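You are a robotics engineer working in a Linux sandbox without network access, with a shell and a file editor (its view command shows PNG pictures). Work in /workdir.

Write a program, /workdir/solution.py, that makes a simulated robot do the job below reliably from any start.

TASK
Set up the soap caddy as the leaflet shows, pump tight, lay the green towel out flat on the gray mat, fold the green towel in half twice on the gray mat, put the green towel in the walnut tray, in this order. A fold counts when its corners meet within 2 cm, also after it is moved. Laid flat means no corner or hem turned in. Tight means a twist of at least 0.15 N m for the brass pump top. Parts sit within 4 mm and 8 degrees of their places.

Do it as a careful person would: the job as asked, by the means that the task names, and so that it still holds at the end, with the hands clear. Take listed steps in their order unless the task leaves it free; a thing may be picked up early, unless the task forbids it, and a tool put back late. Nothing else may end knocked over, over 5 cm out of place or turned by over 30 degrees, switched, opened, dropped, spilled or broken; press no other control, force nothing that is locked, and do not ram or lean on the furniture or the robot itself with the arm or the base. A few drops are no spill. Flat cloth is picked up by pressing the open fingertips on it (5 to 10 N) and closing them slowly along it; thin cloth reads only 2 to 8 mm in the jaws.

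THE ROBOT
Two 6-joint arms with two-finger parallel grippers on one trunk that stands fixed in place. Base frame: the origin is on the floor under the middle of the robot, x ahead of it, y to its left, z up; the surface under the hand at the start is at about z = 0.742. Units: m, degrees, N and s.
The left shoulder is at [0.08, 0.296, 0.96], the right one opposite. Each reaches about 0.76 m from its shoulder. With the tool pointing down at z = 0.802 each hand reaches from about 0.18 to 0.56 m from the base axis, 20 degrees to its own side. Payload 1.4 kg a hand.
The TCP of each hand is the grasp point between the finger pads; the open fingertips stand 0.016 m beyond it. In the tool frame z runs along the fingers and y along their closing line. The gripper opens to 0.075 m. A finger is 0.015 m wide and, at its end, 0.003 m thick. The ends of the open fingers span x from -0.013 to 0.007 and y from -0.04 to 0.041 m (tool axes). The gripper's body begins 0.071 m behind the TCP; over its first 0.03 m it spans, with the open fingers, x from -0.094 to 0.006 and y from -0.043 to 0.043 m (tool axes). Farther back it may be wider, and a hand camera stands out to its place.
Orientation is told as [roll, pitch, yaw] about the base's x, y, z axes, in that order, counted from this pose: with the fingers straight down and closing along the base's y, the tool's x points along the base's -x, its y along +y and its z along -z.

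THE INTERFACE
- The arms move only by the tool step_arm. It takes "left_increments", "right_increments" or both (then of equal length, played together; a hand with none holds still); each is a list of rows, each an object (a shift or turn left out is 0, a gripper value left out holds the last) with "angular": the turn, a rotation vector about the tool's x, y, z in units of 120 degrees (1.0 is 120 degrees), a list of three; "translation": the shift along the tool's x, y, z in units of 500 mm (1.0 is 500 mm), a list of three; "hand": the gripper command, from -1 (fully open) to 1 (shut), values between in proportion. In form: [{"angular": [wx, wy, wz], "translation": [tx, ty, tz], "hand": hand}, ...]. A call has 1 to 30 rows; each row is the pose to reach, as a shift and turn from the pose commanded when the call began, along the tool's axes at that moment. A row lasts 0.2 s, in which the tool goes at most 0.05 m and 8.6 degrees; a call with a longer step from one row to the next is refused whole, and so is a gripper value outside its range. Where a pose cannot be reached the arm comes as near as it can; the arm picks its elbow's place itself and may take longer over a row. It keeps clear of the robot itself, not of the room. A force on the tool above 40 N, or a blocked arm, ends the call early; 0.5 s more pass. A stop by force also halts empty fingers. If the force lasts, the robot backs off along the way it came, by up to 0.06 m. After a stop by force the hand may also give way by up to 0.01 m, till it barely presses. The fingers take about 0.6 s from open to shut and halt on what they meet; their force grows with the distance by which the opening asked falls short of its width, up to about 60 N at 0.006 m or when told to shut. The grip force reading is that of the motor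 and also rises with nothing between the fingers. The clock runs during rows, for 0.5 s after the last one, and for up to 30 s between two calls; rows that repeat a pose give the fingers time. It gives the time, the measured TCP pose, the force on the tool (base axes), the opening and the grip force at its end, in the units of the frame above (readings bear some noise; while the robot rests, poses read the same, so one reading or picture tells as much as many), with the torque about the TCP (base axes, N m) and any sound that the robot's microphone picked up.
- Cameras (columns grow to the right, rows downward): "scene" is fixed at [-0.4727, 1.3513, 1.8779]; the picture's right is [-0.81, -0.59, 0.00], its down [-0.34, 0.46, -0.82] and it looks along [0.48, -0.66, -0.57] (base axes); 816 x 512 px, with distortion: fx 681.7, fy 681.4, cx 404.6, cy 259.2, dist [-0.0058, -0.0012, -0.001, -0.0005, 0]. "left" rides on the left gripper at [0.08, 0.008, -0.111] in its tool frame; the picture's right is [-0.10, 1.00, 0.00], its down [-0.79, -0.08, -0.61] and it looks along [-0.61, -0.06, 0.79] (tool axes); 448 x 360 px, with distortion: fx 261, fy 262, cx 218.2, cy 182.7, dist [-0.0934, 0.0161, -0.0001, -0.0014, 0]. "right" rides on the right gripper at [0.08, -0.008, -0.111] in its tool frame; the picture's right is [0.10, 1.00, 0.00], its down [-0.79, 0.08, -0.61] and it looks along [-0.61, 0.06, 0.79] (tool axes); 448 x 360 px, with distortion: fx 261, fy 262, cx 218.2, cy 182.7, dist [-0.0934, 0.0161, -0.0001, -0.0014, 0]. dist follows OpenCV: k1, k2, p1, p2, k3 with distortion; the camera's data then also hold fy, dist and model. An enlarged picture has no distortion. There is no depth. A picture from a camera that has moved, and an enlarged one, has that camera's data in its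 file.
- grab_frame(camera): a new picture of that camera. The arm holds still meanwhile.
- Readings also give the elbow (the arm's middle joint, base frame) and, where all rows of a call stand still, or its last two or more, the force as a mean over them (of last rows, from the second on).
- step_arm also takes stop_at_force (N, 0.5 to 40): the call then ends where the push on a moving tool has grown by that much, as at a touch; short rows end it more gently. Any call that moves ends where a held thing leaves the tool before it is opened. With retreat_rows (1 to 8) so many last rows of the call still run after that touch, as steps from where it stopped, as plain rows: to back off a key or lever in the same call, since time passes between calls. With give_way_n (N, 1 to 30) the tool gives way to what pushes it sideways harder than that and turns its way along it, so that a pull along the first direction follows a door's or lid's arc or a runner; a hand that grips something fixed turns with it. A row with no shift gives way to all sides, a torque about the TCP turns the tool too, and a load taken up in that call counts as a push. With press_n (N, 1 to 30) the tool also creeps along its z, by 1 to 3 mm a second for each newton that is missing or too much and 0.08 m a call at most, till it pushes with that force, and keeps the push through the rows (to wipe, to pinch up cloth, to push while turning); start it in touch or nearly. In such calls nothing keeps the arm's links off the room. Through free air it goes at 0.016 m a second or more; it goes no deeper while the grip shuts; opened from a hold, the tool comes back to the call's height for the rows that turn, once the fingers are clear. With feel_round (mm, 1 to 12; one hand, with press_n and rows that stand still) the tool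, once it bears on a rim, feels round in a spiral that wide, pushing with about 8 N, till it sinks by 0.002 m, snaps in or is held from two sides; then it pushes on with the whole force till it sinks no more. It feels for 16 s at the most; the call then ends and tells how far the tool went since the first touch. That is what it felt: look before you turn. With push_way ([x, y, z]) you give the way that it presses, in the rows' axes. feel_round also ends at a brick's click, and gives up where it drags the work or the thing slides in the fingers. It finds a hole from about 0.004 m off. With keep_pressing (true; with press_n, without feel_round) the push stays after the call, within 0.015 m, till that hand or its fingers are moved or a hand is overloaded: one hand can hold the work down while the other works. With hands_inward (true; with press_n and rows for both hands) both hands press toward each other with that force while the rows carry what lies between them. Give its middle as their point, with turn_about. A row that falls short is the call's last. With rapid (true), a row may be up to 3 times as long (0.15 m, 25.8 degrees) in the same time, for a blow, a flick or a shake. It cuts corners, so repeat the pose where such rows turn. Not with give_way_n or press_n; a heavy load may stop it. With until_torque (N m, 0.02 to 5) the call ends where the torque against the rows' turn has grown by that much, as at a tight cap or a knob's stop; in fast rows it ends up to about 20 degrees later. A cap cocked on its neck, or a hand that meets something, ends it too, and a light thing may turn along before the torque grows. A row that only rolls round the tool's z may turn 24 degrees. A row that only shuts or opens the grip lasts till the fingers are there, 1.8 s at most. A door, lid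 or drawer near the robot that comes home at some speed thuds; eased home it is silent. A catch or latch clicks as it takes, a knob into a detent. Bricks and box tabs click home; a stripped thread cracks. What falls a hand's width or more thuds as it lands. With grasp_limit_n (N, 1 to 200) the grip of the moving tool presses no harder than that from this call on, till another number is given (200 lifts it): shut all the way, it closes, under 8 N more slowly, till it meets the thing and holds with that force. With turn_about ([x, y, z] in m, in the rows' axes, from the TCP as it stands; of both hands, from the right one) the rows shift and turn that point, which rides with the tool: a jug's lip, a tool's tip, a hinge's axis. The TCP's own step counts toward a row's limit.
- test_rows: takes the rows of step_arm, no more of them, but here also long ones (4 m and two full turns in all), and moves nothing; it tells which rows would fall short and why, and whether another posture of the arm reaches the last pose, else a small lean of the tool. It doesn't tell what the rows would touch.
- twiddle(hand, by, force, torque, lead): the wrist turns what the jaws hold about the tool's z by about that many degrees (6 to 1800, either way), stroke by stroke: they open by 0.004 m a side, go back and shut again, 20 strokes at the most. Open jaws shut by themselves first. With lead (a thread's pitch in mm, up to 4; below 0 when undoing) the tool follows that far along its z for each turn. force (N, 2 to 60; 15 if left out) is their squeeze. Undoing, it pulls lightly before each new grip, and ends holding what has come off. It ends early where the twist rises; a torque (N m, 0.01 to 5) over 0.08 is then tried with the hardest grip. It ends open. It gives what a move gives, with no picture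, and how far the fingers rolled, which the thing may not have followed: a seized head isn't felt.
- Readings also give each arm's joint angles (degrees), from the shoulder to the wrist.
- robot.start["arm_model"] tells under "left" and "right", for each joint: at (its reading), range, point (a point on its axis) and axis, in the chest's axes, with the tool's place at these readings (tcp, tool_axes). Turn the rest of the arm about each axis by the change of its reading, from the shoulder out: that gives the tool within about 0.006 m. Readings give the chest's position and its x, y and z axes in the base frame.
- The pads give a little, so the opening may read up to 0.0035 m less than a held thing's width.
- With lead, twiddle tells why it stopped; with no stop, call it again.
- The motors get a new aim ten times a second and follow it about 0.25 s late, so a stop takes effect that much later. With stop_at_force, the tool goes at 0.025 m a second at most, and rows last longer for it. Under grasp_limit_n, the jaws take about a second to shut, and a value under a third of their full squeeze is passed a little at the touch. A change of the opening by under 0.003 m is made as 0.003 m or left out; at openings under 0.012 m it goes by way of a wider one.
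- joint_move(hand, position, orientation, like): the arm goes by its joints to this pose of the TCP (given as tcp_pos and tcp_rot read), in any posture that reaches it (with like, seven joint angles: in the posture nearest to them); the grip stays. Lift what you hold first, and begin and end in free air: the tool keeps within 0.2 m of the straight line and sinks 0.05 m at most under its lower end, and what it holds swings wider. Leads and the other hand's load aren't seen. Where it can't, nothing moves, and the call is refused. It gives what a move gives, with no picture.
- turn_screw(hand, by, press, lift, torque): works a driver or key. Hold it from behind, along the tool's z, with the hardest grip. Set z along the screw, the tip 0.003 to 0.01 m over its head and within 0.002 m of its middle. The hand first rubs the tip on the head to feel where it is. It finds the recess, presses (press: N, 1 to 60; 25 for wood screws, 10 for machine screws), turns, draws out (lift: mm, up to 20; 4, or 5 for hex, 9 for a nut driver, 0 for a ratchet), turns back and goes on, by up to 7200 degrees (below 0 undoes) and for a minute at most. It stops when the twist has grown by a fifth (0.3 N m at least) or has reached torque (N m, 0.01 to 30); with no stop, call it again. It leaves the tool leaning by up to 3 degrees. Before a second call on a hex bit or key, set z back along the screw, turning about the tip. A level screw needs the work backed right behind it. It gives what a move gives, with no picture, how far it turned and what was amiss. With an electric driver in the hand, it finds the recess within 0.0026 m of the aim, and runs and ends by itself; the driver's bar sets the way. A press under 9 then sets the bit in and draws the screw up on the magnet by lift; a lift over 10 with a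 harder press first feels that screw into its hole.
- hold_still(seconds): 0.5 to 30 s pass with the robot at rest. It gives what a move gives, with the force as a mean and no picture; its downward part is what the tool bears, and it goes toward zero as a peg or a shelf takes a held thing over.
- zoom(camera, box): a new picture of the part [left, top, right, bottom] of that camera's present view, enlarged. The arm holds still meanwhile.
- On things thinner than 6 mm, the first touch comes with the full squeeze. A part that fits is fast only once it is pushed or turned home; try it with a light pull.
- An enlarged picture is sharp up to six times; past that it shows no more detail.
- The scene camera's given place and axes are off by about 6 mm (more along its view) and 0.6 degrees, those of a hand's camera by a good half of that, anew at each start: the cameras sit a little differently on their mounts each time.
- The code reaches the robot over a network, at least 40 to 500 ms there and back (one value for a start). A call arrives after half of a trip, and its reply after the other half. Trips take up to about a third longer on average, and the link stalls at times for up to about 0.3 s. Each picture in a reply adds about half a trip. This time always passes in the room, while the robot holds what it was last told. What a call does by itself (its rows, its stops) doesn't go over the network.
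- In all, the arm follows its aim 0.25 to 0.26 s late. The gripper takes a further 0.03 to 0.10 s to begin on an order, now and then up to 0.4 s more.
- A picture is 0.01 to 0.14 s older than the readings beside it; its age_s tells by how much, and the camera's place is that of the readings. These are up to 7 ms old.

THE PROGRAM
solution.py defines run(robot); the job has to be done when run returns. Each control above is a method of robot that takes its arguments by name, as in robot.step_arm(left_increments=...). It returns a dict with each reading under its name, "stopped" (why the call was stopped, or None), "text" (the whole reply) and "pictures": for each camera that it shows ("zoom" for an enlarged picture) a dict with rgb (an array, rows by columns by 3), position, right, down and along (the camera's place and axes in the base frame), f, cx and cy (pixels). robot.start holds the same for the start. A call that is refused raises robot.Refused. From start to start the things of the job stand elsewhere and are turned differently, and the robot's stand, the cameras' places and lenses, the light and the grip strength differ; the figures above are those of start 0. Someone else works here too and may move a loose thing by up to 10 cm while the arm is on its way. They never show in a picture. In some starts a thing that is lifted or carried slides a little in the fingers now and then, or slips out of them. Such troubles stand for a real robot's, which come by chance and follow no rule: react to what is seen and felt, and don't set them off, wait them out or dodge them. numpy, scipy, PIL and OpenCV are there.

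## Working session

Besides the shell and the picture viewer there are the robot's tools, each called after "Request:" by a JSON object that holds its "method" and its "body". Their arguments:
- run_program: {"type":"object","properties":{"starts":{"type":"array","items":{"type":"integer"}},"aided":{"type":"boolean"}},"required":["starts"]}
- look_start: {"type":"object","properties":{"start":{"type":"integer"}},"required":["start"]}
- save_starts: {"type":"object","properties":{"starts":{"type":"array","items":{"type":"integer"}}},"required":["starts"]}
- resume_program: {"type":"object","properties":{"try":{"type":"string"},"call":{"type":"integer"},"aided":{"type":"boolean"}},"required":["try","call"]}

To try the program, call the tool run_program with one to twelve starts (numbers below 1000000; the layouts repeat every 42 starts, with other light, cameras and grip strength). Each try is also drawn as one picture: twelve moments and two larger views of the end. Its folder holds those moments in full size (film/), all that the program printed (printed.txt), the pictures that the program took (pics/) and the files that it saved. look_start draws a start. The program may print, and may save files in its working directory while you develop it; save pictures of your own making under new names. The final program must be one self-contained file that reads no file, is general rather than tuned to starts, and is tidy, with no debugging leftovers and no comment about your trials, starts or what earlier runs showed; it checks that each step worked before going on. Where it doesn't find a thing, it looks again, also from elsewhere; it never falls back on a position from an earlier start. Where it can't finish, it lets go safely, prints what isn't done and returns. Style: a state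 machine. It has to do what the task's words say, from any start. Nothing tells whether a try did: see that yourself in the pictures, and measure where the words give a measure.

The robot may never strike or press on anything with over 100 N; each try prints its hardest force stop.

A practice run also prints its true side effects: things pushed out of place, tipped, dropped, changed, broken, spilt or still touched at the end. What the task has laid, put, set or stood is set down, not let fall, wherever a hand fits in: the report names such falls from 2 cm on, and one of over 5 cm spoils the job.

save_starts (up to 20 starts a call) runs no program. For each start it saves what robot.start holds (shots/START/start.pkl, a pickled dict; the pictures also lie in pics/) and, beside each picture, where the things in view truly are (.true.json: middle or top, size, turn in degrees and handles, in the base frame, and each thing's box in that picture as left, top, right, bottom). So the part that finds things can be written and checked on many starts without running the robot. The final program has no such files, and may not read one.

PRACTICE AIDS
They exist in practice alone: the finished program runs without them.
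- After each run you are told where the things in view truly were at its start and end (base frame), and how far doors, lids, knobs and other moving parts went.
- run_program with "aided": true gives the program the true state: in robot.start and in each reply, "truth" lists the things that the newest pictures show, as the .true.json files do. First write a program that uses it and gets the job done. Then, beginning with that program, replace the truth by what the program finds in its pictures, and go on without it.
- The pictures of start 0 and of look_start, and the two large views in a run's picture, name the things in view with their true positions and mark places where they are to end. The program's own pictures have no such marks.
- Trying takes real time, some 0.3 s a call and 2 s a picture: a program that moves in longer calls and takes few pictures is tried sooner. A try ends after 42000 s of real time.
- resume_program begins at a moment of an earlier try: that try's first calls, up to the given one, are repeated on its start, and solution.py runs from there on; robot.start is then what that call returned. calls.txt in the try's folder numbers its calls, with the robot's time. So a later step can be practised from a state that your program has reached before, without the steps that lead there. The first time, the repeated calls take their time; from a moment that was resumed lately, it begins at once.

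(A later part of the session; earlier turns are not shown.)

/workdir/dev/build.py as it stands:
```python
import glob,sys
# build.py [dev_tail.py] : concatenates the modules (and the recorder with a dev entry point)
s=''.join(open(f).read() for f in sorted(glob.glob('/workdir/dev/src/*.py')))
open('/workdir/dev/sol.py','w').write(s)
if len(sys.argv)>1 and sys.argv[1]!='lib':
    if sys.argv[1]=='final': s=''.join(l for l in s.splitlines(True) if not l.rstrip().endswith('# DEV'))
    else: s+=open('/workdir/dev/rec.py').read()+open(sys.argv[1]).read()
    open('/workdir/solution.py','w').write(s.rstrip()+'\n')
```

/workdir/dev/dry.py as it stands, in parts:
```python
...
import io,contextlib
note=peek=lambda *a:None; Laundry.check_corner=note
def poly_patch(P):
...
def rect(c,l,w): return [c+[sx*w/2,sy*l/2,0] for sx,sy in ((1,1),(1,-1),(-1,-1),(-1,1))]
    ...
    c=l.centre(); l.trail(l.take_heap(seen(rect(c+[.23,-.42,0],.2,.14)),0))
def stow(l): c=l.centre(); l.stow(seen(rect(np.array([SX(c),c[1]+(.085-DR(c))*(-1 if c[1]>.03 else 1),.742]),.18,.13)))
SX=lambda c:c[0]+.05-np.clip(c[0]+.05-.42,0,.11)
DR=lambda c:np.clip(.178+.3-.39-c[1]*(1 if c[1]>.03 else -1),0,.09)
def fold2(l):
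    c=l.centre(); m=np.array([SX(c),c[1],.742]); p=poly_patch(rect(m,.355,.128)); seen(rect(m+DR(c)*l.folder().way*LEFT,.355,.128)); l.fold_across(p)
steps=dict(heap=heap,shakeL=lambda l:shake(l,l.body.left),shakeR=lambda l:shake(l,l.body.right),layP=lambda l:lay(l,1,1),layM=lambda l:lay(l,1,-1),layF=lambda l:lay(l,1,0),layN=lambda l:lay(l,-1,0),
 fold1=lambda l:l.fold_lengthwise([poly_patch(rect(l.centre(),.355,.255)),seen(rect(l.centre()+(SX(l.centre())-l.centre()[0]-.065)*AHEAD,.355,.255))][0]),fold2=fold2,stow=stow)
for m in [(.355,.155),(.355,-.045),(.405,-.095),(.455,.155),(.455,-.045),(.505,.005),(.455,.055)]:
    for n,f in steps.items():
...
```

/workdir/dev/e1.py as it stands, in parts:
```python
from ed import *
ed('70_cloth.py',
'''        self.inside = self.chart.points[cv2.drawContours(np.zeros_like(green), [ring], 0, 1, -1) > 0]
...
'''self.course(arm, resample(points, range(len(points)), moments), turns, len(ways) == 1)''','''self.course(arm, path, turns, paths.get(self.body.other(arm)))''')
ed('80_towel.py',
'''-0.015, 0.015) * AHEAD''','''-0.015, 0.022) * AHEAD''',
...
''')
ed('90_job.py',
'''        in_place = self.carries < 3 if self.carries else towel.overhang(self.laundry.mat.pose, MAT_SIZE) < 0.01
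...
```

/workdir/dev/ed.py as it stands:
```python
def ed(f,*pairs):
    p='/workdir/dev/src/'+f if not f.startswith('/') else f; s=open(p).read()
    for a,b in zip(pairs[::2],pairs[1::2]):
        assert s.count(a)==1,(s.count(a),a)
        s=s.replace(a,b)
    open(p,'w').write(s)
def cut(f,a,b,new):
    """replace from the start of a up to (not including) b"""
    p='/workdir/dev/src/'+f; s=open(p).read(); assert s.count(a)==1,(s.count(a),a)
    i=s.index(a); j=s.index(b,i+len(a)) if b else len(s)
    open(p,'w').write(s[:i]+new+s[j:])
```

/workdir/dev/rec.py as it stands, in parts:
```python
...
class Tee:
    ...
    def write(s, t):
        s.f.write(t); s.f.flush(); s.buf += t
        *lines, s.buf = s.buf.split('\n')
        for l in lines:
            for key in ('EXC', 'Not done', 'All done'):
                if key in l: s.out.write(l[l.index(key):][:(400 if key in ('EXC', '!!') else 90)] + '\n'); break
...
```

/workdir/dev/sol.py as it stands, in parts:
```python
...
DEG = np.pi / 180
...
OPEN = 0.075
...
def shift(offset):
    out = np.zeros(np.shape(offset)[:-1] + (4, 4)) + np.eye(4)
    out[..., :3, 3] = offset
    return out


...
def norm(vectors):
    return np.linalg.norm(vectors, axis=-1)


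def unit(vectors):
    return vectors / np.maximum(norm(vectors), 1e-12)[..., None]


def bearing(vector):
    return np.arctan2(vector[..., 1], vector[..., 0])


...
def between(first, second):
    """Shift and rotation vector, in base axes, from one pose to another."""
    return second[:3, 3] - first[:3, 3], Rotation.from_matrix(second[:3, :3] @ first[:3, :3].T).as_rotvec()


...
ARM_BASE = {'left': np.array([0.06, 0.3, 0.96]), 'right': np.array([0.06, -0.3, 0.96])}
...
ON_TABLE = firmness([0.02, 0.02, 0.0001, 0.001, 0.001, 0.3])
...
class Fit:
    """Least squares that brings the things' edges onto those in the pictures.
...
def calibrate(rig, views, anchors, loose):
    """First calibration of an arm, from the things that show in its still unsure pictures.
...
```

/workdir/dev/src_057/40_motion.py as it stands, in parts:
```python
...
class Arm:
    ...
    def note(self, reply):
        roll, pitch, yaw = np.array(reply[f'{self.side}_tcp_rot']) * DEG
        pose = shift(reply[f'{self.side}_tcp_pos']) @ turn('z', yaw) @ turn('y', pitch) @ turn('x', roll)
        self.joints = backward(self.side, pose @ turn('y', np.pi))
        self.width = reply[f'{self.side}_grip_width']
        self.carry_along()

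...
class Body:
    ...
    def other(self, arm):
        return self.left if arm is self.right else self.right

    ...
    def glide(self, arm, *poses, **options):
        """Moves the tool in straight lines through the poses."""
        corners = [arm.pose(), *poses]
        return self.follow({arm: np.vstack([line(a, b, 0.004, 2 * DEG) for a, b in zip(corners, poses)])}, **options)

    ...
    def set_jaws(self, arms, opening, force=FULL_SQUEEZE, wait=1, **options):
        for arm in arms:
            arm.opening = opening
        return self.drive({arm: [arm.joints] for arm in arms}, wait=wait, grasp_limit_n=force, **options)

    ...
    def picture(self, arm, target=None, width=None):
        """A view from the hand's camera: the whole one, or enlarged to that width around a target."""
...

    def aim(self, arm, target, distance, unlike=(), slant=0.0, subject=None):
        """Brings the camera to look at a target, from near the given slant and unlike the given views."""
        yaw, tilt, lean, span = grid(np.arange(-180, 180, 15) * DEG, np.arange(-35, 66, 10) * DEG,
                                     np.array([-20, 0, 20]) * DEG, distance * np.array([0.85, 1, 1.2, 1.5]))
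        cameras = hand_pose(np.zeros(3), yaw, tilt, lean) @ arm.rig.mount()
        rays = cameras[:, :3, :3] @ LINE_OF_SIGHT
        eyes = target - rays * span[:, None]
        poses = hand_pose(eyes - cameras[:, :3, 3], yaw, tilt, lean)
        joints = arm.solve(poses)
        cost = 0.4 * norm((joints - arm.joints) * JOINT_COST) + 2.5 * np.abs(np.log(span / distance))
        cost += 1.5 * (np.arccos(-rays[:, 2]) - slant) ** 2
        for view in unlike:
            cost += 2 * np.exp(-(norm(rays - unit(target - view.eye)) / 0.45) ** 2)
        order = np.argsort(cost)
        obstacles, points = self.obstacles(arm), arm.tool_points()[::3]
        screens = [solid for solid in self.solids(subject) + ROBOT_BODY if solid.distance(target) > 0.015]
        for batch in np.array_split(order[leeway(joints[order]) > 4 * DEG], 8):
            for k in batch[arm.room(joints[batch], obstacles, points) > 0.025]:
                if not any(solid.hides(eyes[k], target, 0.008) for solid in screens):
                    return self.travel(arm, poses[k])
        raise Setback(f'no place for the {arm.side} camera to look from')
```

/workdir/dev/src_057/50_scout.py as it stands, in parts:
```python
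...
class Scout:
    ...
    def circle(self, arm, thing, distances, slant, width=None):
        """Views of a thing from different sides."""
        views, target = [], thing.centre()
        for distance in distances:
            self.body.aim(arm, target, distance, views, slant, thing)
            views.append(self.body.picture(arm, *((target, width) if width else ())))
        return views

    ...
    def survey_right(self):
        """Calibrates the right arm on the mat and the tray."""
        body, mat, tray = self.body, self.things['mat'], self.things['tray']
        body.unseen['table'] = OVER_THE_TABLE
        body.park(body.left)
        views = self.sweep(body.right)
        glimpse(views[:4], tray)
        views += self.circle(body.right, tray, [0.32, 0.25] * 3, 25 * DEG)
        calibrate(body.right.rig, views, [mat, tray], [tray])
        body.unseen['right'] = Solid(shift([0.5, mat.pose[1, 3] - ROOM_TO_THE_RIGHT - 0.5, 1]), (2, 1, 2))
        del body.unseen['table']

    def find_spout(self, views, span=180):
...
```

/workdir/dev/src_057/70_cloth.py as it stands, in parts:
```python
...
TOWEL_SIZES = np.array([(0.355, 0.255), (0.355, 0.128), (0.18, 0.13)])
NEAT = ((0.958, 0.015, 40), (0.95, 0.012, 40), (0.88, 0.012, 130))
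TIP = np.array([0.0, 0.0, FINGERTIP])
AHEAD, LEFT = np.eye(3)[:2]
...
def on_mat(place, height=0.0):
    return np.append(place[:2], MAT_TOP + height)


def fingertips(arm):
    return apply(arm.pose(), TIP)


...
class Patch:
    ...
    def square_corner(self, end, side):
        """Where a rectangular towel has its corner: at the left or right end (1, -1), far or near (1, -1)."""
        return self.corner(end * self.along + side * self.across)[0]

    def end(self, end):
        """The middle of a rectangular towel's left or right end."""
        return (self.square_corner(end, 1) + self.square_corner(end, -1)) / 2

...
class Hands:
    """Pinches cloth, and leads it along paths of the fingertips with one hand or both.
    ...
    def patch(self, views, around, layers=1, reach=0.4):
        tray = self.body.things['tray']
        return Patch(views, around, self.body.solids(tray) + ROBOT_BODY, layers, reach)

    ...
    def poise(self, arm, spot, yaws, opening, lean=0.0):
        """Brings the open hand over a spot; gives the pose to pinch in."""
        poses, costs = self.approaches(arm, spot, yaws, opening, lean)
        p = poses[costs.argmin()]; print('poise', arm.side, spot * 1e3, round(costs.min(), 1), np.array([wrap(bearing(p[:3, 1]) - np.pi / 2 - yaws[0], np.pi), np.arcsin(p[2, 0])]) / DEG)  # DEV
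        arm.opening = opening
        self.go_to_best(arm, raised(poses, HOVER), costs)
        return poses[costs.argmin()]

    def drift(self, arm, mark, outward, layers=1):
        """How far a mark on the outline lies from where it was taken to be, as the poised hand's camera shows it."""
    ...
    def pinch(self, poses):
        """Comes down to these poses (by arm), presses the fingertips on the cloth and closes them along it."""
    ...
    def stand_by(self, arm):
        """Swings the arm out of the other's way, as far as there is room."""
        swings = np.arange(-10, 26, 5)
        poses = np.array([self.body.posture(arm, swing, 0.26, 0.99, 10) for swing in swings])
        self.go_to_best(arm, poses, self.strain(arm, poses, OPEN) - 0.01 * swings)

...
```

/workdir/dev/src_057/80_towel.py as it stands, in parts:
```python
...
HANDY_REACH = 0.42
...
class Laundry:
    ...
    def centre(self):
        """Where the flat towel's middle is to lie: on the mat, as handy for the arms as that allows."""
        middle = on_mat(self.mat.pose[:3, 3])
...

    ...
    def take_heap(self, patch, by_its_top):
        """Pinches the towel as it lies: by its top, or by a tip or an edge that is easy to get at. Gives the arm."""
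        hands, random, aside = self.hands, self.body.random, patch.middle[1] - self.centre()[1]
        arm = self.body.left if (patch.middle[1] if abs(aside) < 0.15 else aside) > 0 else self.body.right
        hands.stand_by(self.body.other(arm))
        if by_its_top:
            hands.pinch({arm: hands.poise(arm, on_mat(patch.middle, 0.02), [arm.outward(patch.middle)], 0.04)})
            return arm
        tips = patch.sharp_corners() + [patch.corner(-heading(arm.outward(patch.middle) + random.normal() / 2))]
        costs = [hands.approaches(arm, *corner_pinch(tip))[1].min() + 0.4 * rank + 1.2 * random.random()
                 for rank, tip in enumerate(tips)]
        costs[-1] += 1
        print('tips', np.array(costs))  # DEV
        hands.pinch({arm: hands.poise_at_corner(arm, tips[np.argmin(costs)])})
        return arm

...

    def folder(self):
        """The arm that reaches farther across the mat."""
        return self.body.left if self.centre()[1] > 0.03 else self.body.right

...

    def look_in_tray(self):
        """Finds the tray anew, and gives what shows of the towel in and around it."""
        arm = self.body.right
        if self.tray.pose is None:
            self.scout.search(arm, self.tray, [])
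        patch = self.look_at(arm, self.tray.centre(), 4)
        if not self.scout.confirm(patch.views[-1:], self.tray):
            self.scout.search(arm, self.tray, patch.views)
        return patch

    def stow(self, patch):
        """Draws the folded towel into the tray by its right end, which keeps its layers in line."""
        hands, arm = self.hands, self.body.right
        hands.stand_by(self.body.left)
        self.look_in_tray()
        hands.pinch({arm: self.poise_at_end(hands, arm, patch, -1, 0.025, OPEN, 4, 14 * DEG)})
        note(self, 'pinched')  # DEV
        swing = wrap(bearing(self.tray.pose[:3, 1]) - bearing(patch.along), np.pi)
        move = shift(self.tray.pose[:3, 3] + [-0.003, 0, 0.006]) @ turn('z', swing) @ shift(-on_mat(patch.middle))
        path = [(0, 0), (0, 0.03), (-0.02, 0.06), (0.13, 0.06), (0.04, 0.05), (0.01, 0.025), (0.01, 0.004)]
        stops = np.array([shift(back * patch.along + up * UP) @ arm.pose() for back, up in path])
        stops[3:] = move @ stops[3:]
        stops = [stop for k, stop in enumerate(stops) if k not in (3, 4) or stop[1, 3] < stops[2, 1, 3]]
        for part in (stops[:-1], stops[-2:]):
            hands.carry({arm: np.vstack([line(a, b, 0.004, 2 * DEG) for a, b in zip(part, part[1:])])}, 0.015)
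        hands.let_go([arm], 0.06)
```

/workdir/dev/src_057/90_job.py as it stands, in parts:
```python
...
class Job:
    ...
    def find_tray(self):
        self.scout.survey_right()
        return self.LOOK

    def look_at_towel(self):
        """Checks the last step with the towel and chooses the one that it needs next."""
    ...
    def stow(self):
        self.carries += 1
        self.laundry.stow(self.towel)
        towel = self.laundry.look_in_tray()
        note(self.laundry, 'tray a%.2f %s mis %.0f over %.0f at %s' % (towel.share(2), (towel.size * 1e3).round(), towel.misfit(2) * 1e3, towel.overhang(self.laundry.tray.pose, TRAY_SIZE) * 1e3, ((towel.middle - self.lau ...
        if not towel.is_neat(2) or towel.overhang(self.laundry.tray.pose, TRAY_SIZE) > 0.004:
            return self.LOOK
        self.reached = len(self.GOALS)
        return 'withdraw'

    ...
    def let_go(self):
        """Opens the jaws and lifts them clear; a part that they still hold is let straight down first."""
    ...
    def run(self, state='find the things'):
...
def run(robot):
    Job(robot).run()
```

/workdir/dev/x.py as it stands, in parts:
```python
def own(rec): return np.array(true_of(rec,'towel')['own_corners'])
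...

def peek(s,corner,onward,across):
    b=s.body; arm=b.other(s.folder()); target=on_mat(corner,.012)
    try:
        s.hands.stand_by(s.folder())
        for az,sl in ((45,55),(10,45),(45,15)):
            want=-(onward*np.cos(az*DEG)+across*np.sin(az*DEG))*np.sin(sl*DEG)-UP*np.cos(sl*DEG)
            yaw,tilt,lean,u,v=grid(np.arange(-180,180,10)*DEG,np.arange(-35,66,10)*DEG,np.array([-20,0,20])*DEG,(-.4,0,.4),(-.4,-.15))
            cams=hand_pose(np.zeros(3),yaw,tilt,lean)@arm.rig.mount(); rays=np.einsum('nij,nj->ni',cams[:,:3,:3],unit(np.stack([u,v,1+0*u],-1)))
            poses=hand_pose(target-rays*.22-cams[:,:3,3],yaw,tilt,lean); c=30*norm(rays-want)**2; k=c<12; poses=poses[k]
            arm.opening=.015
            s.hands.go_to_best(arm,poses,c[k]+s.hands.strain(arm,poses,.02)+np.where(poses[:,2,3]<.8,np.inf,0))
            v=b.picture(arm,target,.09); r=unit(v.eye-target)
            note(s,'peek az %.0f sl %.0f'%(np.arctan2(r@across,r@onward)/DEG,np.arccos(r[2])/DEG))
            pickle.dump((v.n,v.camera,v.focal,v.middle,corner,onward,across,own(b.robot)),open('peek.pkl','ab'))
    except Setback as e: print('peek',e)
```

```bash
cd /workdir/dev; export OMP_NUM_THREADS=1; python - <<'E'
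from ed import *
cut('80_towel.py','    def folder(self):','    def look_in_tray(self):','''    def seen_corners(self, arm, patch, end, sides, moved, layers):
        """Corners at one end of the towel, which has moved about so far, as this hand's camera shows them."""
        seen = self.hands.patch([self.body.picture(arm)], patch.end(end) + moved, layers, 0.2)
        return [seen.corner(end * patch.along + side * patch.across, patch.square_corner(end, side) + moved)[0]
                for side in sides]

    def check_corners(self, arm, corner, ways, layers):
        """Checks that the layers of a fold meet at a corner, from which these two ways lead out of the towel."""
        view = self.body.picture(arm, on_mat(corner, 0.005 * layers) - 0.012 * sum(ways), 0.11)
        peek(self, view, corner, ways, layers)  # DEV

    def check_packet(self, arm, patch):
        """Checks from straight above that the four corners of the twice folded towel meet."""
        corner = patch.square_corner(1, 1)
        self.hands.stand_by(self.body.other(arm))
        self.body.aim(arm, on_mat(corner, 0.02), 0.21, insistence=15)
        self.check_corners(arm, corner, (patch.along, patch.across), 4)

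    def fold_lengthwise(self, patch):
        """Lays the near edge on the far one with both hands; a far towel is drawn closer on the way.

        The hands stop short by the hem that they hold, which unrolls as they open and go on. The upper
        layer goes a little to the left, as the inside of the second fold will push its right end out again.
        """
        hands, ahead, poses = Hands(self.body, 25), patch.across, {}
        for arm in self.both:
            tip, outward = patch.square_corner(arm.way, -1), arm.way * patch.along
            pose = hands.poise(arm, on_mat(tip + 0.012 * ahead - 0.02 * outward), [bearing(-outward)], 0.04)
            poses[arm] = shift(hands.drift(arm, tip, outward - ahead)) @ pose
        hands.pinch(poses)
        note(self, 'pinched')  # DEV

        def lead(origins, path):
            hands.lead({arm: [on_mat(origins[arm] + forth * ahead, up) for forth, up in path] for arm in self.both},
                       pace=0.013)

        draw = np.clip(patch.middle[0] + 0.05 - HANDY_REACH, 0, 0.11)
        aside = {arm: between(poses[arm], arm.pose())[0] @ patch.along - 0.018 * arm.way + 0.005 for arm in self.both}
        lead({arm: fingertips(arm) for arm in self.both}, [(-draw, 0.03), (0.033 - draw, 0.055), (0.113 - draw, 0.09)])
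        corners = {arm: self.seen_corners(arm, patch, arm.way, [1], -(draw + 0.01) * ahead, 1)[0] for arm in self.both}
        goals = {arm: corners[arm] - (0.036 - 0.003 * arm.way) * ahead + aside[arm] * patch.along for arm in self.both}
        note(self, 'apex')  # DEV
        lead(goals, [(-0.035, 0.065), (-0.015, 0.045), (0, 0.03)])
        lead(goals, [(0, 0.02)])
        note(self, 'over')  # DEV
        self.body.set_jaws(self.both, 0.03, wait=3)
        lead(goals, [(0.025, 0.022), (0.02, 0.08)])
        for arm in self.both:
            self.check_corners(arm, corners[arm], (arm.way * patch.along, ahead), 2)

    def poise_at_end(self, hands, arm, patch, bite, opening, layers, lean=0.0):
        """Gives the pose to pinch the middle of the folded towel's right end, one finger coming down beside it."""
        mark = patch.end(-1)
        pose = hands.poise(arm, on_mat(mark + bite * patch.along), [bearing(patch.across)], opening, -lean)
        return shift(hands.drift(arm, mark, -patch.along, layers) @ patch.along * patch.along) @ pose

    def fold_across(self, patch):
        """Lays the right end on the left one with one hand, which draws the towel within its reach on the way.

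        The ends are lined up by the crease, which lies flatter than the open corners and so shows more truly.
        """
        hands, arm = Hands(self.body, 10), self.body.left if patch.middle[1] > 0.03 else self.body.right

        def seen_end(end, moved):
            near, far = self.seen_corners(arm, patch, end, (-1, 1), moved, 2)
            return near + (far - near) @ patch.along / 2 * patch.along

        def lead(origin, path):
            hands.lead({arm: [on_mat(origin + aside + forth * patch.along, up) for forth, up in path]}, pace=0.015)

        hands.stand_by(self.body.other(arm))
        pose = self.poise_at_end(hands, arm, patch, 0.012, 0.055, 2)
        self.body.glide(arm, shift(-0.02 * patch.across) @ arm.pose())
        start = seen_end(-1, 0)
        hands.pinch({arm: pose})
        aside = (fingertips(arm) - start) @ patch.across * patch.across - 0.002 * patch.across
        note(self, 'pinched %.1f' % (norm(aside) * 1e3))  # DEV
        draw = np.clip(patch.end(1)[1] - ARM_BASE[arm.side][1] - 0.39, 0, 0.1)
        lead(start, [(0.01 - draw / 3, 0.04), (0.02 - draw, 0.06), (0.12 - draw, 0.11), (0.18 - draw, 0.135),
                     (0.25 - draw, 0.095)])
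        goal = seen_end(1, -draw * patch.along)
        note(self, 'near')  # DEV
        lead(goal, [(-0.0455, 0.045)])
        lead(goal, [(-0.0435, 0.032)])
        note(self, 'over')  # DEV
        hands.let_go([arm], 0.04)

''')
ed('80_towel.py',"""        hands.stand_by(self.body.left)
        self.look_in_tray()
        hands.pinch({arm: self.poise_at_end(hands, arm, patch, -1, 0.025""","""        hands.stand_by(self.body.left)
        self.look_in_tray()
        hands.pinch({arm: self.poise_at_end(hands, arm, patch, 0.025""",
"[arm.outward(patch.middle)], 0.04)","[arm.outward(patch.middle)], OPEN)")
ed('40_motion.py',"slant=0.0, subject=None):","slant=0.0, subject=None, insistence=1.5):","cost += 1.5 * (np.arccos","cost += insistence * (np.arccos")
ed('50_scout.py',"""        calibrate(body.right.rig, views, [mat, tray], [tray])
""","""        calibrate(body.right.rig, views, [mat, tray], [tray])
        views += self.circle(body.right, mat, [0.42, 0.3] * 3, 25 * DEG)
        Fit(views, {tray: ON_TABLE}, [mat, self.things['caddy']], self.scenery, [body.right.rig]).run((10, 6, 3, 2))
""",'Calibrates the right arm on the mat and the tray.','Calibrates the right arm on the tray and on what the left arm has seen: the mat and the caddy.')
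ed('90_job.py',"""        self.carries += 1
        self.laundry.stow(self.towel)
        towel = self.laundry.look_in_tray()
""","""        if not self.carries:
            self.laundry.check_packet(self.body.left, self.towel)
        self.carries += 1
        self.laundry.stow(self.towel)
        towel = self.laundry.look_in_tray()
""","""            return self.LOOK
        self.reached = len""","""            return self.LOOK
        self.laundry.check_packet(self.body.right, towel)
        self.reached = len""")
ed('70_cloth.py',"(0.88, 0.012, 130)","(0.88, 0.018, 130)")
s=open('x.py').read(); s=s[:s.index('def peek')]+'''def peek(s,v,corner,ways,layers):
    r=unit(v.eye-corner); note(s,'peek%d sl %.0f'%(layers,np.arccos(r[2])/DEG))
    pickle.dump((v.n,v.camera,v.focal,v.middle,corner,*ways,own(s.body.robot),layers),open('peek.pkl','ab'))
'''; open('x.py','w').write(s)
ed('/workdir/dev/dry.py',"Laundry.check_corner=note","Laundry.check_corners=lambda s,a,c,*k:print('slant',np.arccos(unit(s.body.picture(a).eye-c)[2])/DEG)",
"def stow(l): c=l.centre(); l.stow(seen(rect(np.array([SX(c),c[1]+(.085-DR(c))*(-1 if c[1]>.03 else 1),.742]),.18,.13)))","def stow(l): c=l.centre(); p=seen(rect(np.array([SX(c),c[1]+.08-DR(c),.742]),.18,.13)); l.check_packet(l.body.left,p); l.stow(p); l.check_packet(l.body.right,seen(rect(l.tray.centre(),.18,.13)))",
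"DR=lambda c:np.clip(.178+.3-.39-c[1]*(1 if c[1]>.03 else -1),0,.09)","DR=lambda c:np.clip(.178+.3-.39+c[1],0,.1)*(c[1]<.03)","m+DR(c)*l.folder().way*LEFT","m-DR(c)*LEFT")
E
python build.py lib; python dry.py fold2 stow
```

```text
(0.355, 0.155) fold2 poise left [420 -24.5 742 ] 0.6 [ 0 -5.] pinched left 0.004 [-0 0 -0.] left [0 0.] left [0 0.] left [0 0.]
(0.355, 0.155) stow a move lies beyond the right arm's reach [('stow', 2429), ('carry', 2125), ('follow', 1131)]
(0.355, -0.045) fold2 poise right [ 420 -205 742.] 0.0 [ 0 -0.] pinched right 0.004 [0 0 0.] right [0 0.] right [ 0 10.] right [ 0 10.]
(0.355, -0.045) stow slant 3.049307609014283 poise right [420 -71.5 742 ] 0.1 [ 0 -0.] pinched right 0.004 [0 0 0.] slant 3.0050556728297724 
(0.405, -0.095) fold2 poise right [ 420 -250 742.] 0.0 [ 0 -0.] pinched right 0.004 [-0 0 -0.] right [0 0.] right [ 0 10.] right [ 0 10.]
(0.405, -0.095) stow slant 3.0504015397508075 poise right [420 -71.5 742 ] 0.1 [ 0 -0.] pinched right 0.004 [0 0 0.] slant 3.0052646589097947 
(0.455, 0.155) fold2 poise left [420 -24.5 742 ] 0.6 [ 0 -5.] pinched left 0.004 [-0 0 -0.] left [0 0.] left [0 0.] left [0 0.]
(0.455, 0.155) stow slant 3.049281023201672 poise right [420 156.5 742 ] 0.9 [ 6 -25.] pinched right 0.004 [-0 -0 -0.] slant 3.0049998896009433 
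(0.455, -0.045) fold2 poise right [ 420 -205 742.] 0.0 [ 0 -0.] pinched right 0.004 [0 0 0.] right [0 0.] right [ 0 10.] right [ 0 10.]
(0.455, -0.045) stow slant 3.0493980426635283 poise right [420 -71.5 742 ] 0.1 [ 0 -0.] pinched right 0.004 [0 0 0.] slant 3.0050664230517996 
(0.505, 0.005) fold2 poise right [ 430 -160 742.] 0.0 [ 0 -0.] pinched right 0.004 [0 0 0.] right [0 0.] right [ 0 10.] right [ 0 10.]
(0.505, 0.005) stow slant 3.049475916948345 poise right [430 -71.5 742 ] 0.1 [ 0 -0.] pinched right 0.004 [0 0 0.] slant 3.0050193110305465 
(0.455, 0.055) fold2 poise left [ 420 -115 742.] 6.6 [ -5 -25.] pinched left 0.004 [-0 0 -0.] left [0 0.] left [0 0.] left [0 0.]
(0.455, 0.055) stow slant 3.0492717306764137 poise right [420 66 742.] 0.2 [ 1.2 -5 ] pinched right 0.004 [ 0 -0 -0.] slant 3.0050169197601964 
```

```bash
cd /workdir/dev; export OMP_NUM_THREADS=1; python - <<'E'
from ed import *
ed('80_towel.py',"""        hands, arm = Hands(self.body, 10), self.body.left if patch.middle[1] > 0.03 else self.body.right
""","""        hands = Hands(self.body, 10)
        arm, leftmost = (self.body.left, 0.24) if patch.middle[1] > 0.075 else (self.body.right, 0.09)
""","np.clip(patch.end(1)[1] - ARM_BASE[arm.side][1] - 0.39, 0, 0.1)","np.clip(patch.end(1)[1] - leftmost, 0, 0.13)",
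"with one hand, which draws the towel within its reach on the way.","with one hand, drawing the towel within the right arm's reach.")
ed('/workdir/dev/dry.py',"DR=lambda c:np.clip(.178+.3-.39+c[1],0,.1)*(c[1]<.03)","DR=lambda c:np.clip(.178+c[1]-(.24 if c[1]>.075 else .09),0,.13)","(.455,.055)]","(.455,.055),(.355,.105),(.355,.055)]")
E
python build.py lib; python dry.py fold2 stow | grep -v "0\.045\|0\.095" | sed 's/\(slant [0-9]*\)\.[0-9]*/\1/g'; sh mk.sh t_towel.py
```

```text
(0.355, 0.155) fold2 poise left [420 -24.5 742 ] 0.6 [ 0 -5.] pinched left 0.004 [-0 0 -0.] left [0 0.] left [0 0.] left [0 0.]
(0.355, 0.155) stow slant 3 poise right [420  78.5 742 ] 0.3 [-3.8 -5 ] pinched right 0.004 [ 0 0 -0.] slant 3 
(0.455, 0.155) fold2 poise left [420 -24.5 742 ] 0.6 [ 0 -5.] pinched left 0.004 [-0 0 -0.] left [0 0.] left [0 0.] left [0 0.]
(0.455, 0.155) stow slant 3 poise right [420  78.5 742 ] 0.3 [-3.8 -5 ] pinched right 0.004 [ 0 0 -0.] slant 3 
(0.505, 0.005) fold2 poise right [ 430 -160 742.] 0.0 [ 0 -0.] pinched right 0.004 [0 0 0.] right [0 0.] right [ 0 10.] right [ 0 10.]
(0.505, 0.005) stow slant 3 poise right [430 -71.5 742 ] 0.1 [ 0 -0.] pinched right 0.004 [0 0 0.] slant 3 
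(0.455, 0.055) fold2 poise right [ 420 -115 742.] 0.1 [ 0 -0.] pinched right 0.004 [0 0 0.] right [0 0.] right [ 0 10.] right [ 0 10.]
(0.455, 0.055) stow slant 3 poise right [420 -64 742.] 0.1 [ 0 -0.] pinched right 0.004 [0 0 0.] slant 3 
(0.355, 0.105) fold2 poise left [420 -70 742.] 2.4 [ 0 -15.] pinched left 0.004 [-0 0 -0.] left [0 0.] left [0 0.] left [0 0.]
(0.355, 0.105) stow slant 3 poise right [420  78.5 742 ] 0.3 [-3.8 -5 ] pinched right 0.004 [ 0 0 -0.] slant 3 
(0.355, 0.055) fold2 poise right [ 420 -115 742.] 0.1 [ 0 -0.] pinched right 0.004 [0 0 0.] right [0 0.] right [ 0 10.] right [ 0 10.]
(0.355, 0.055) stow slant 3 poise right [420 -64 742.] 0.1 [ 0 -0.] pinched right 0.004 [0 0 0.] slant 3 
```

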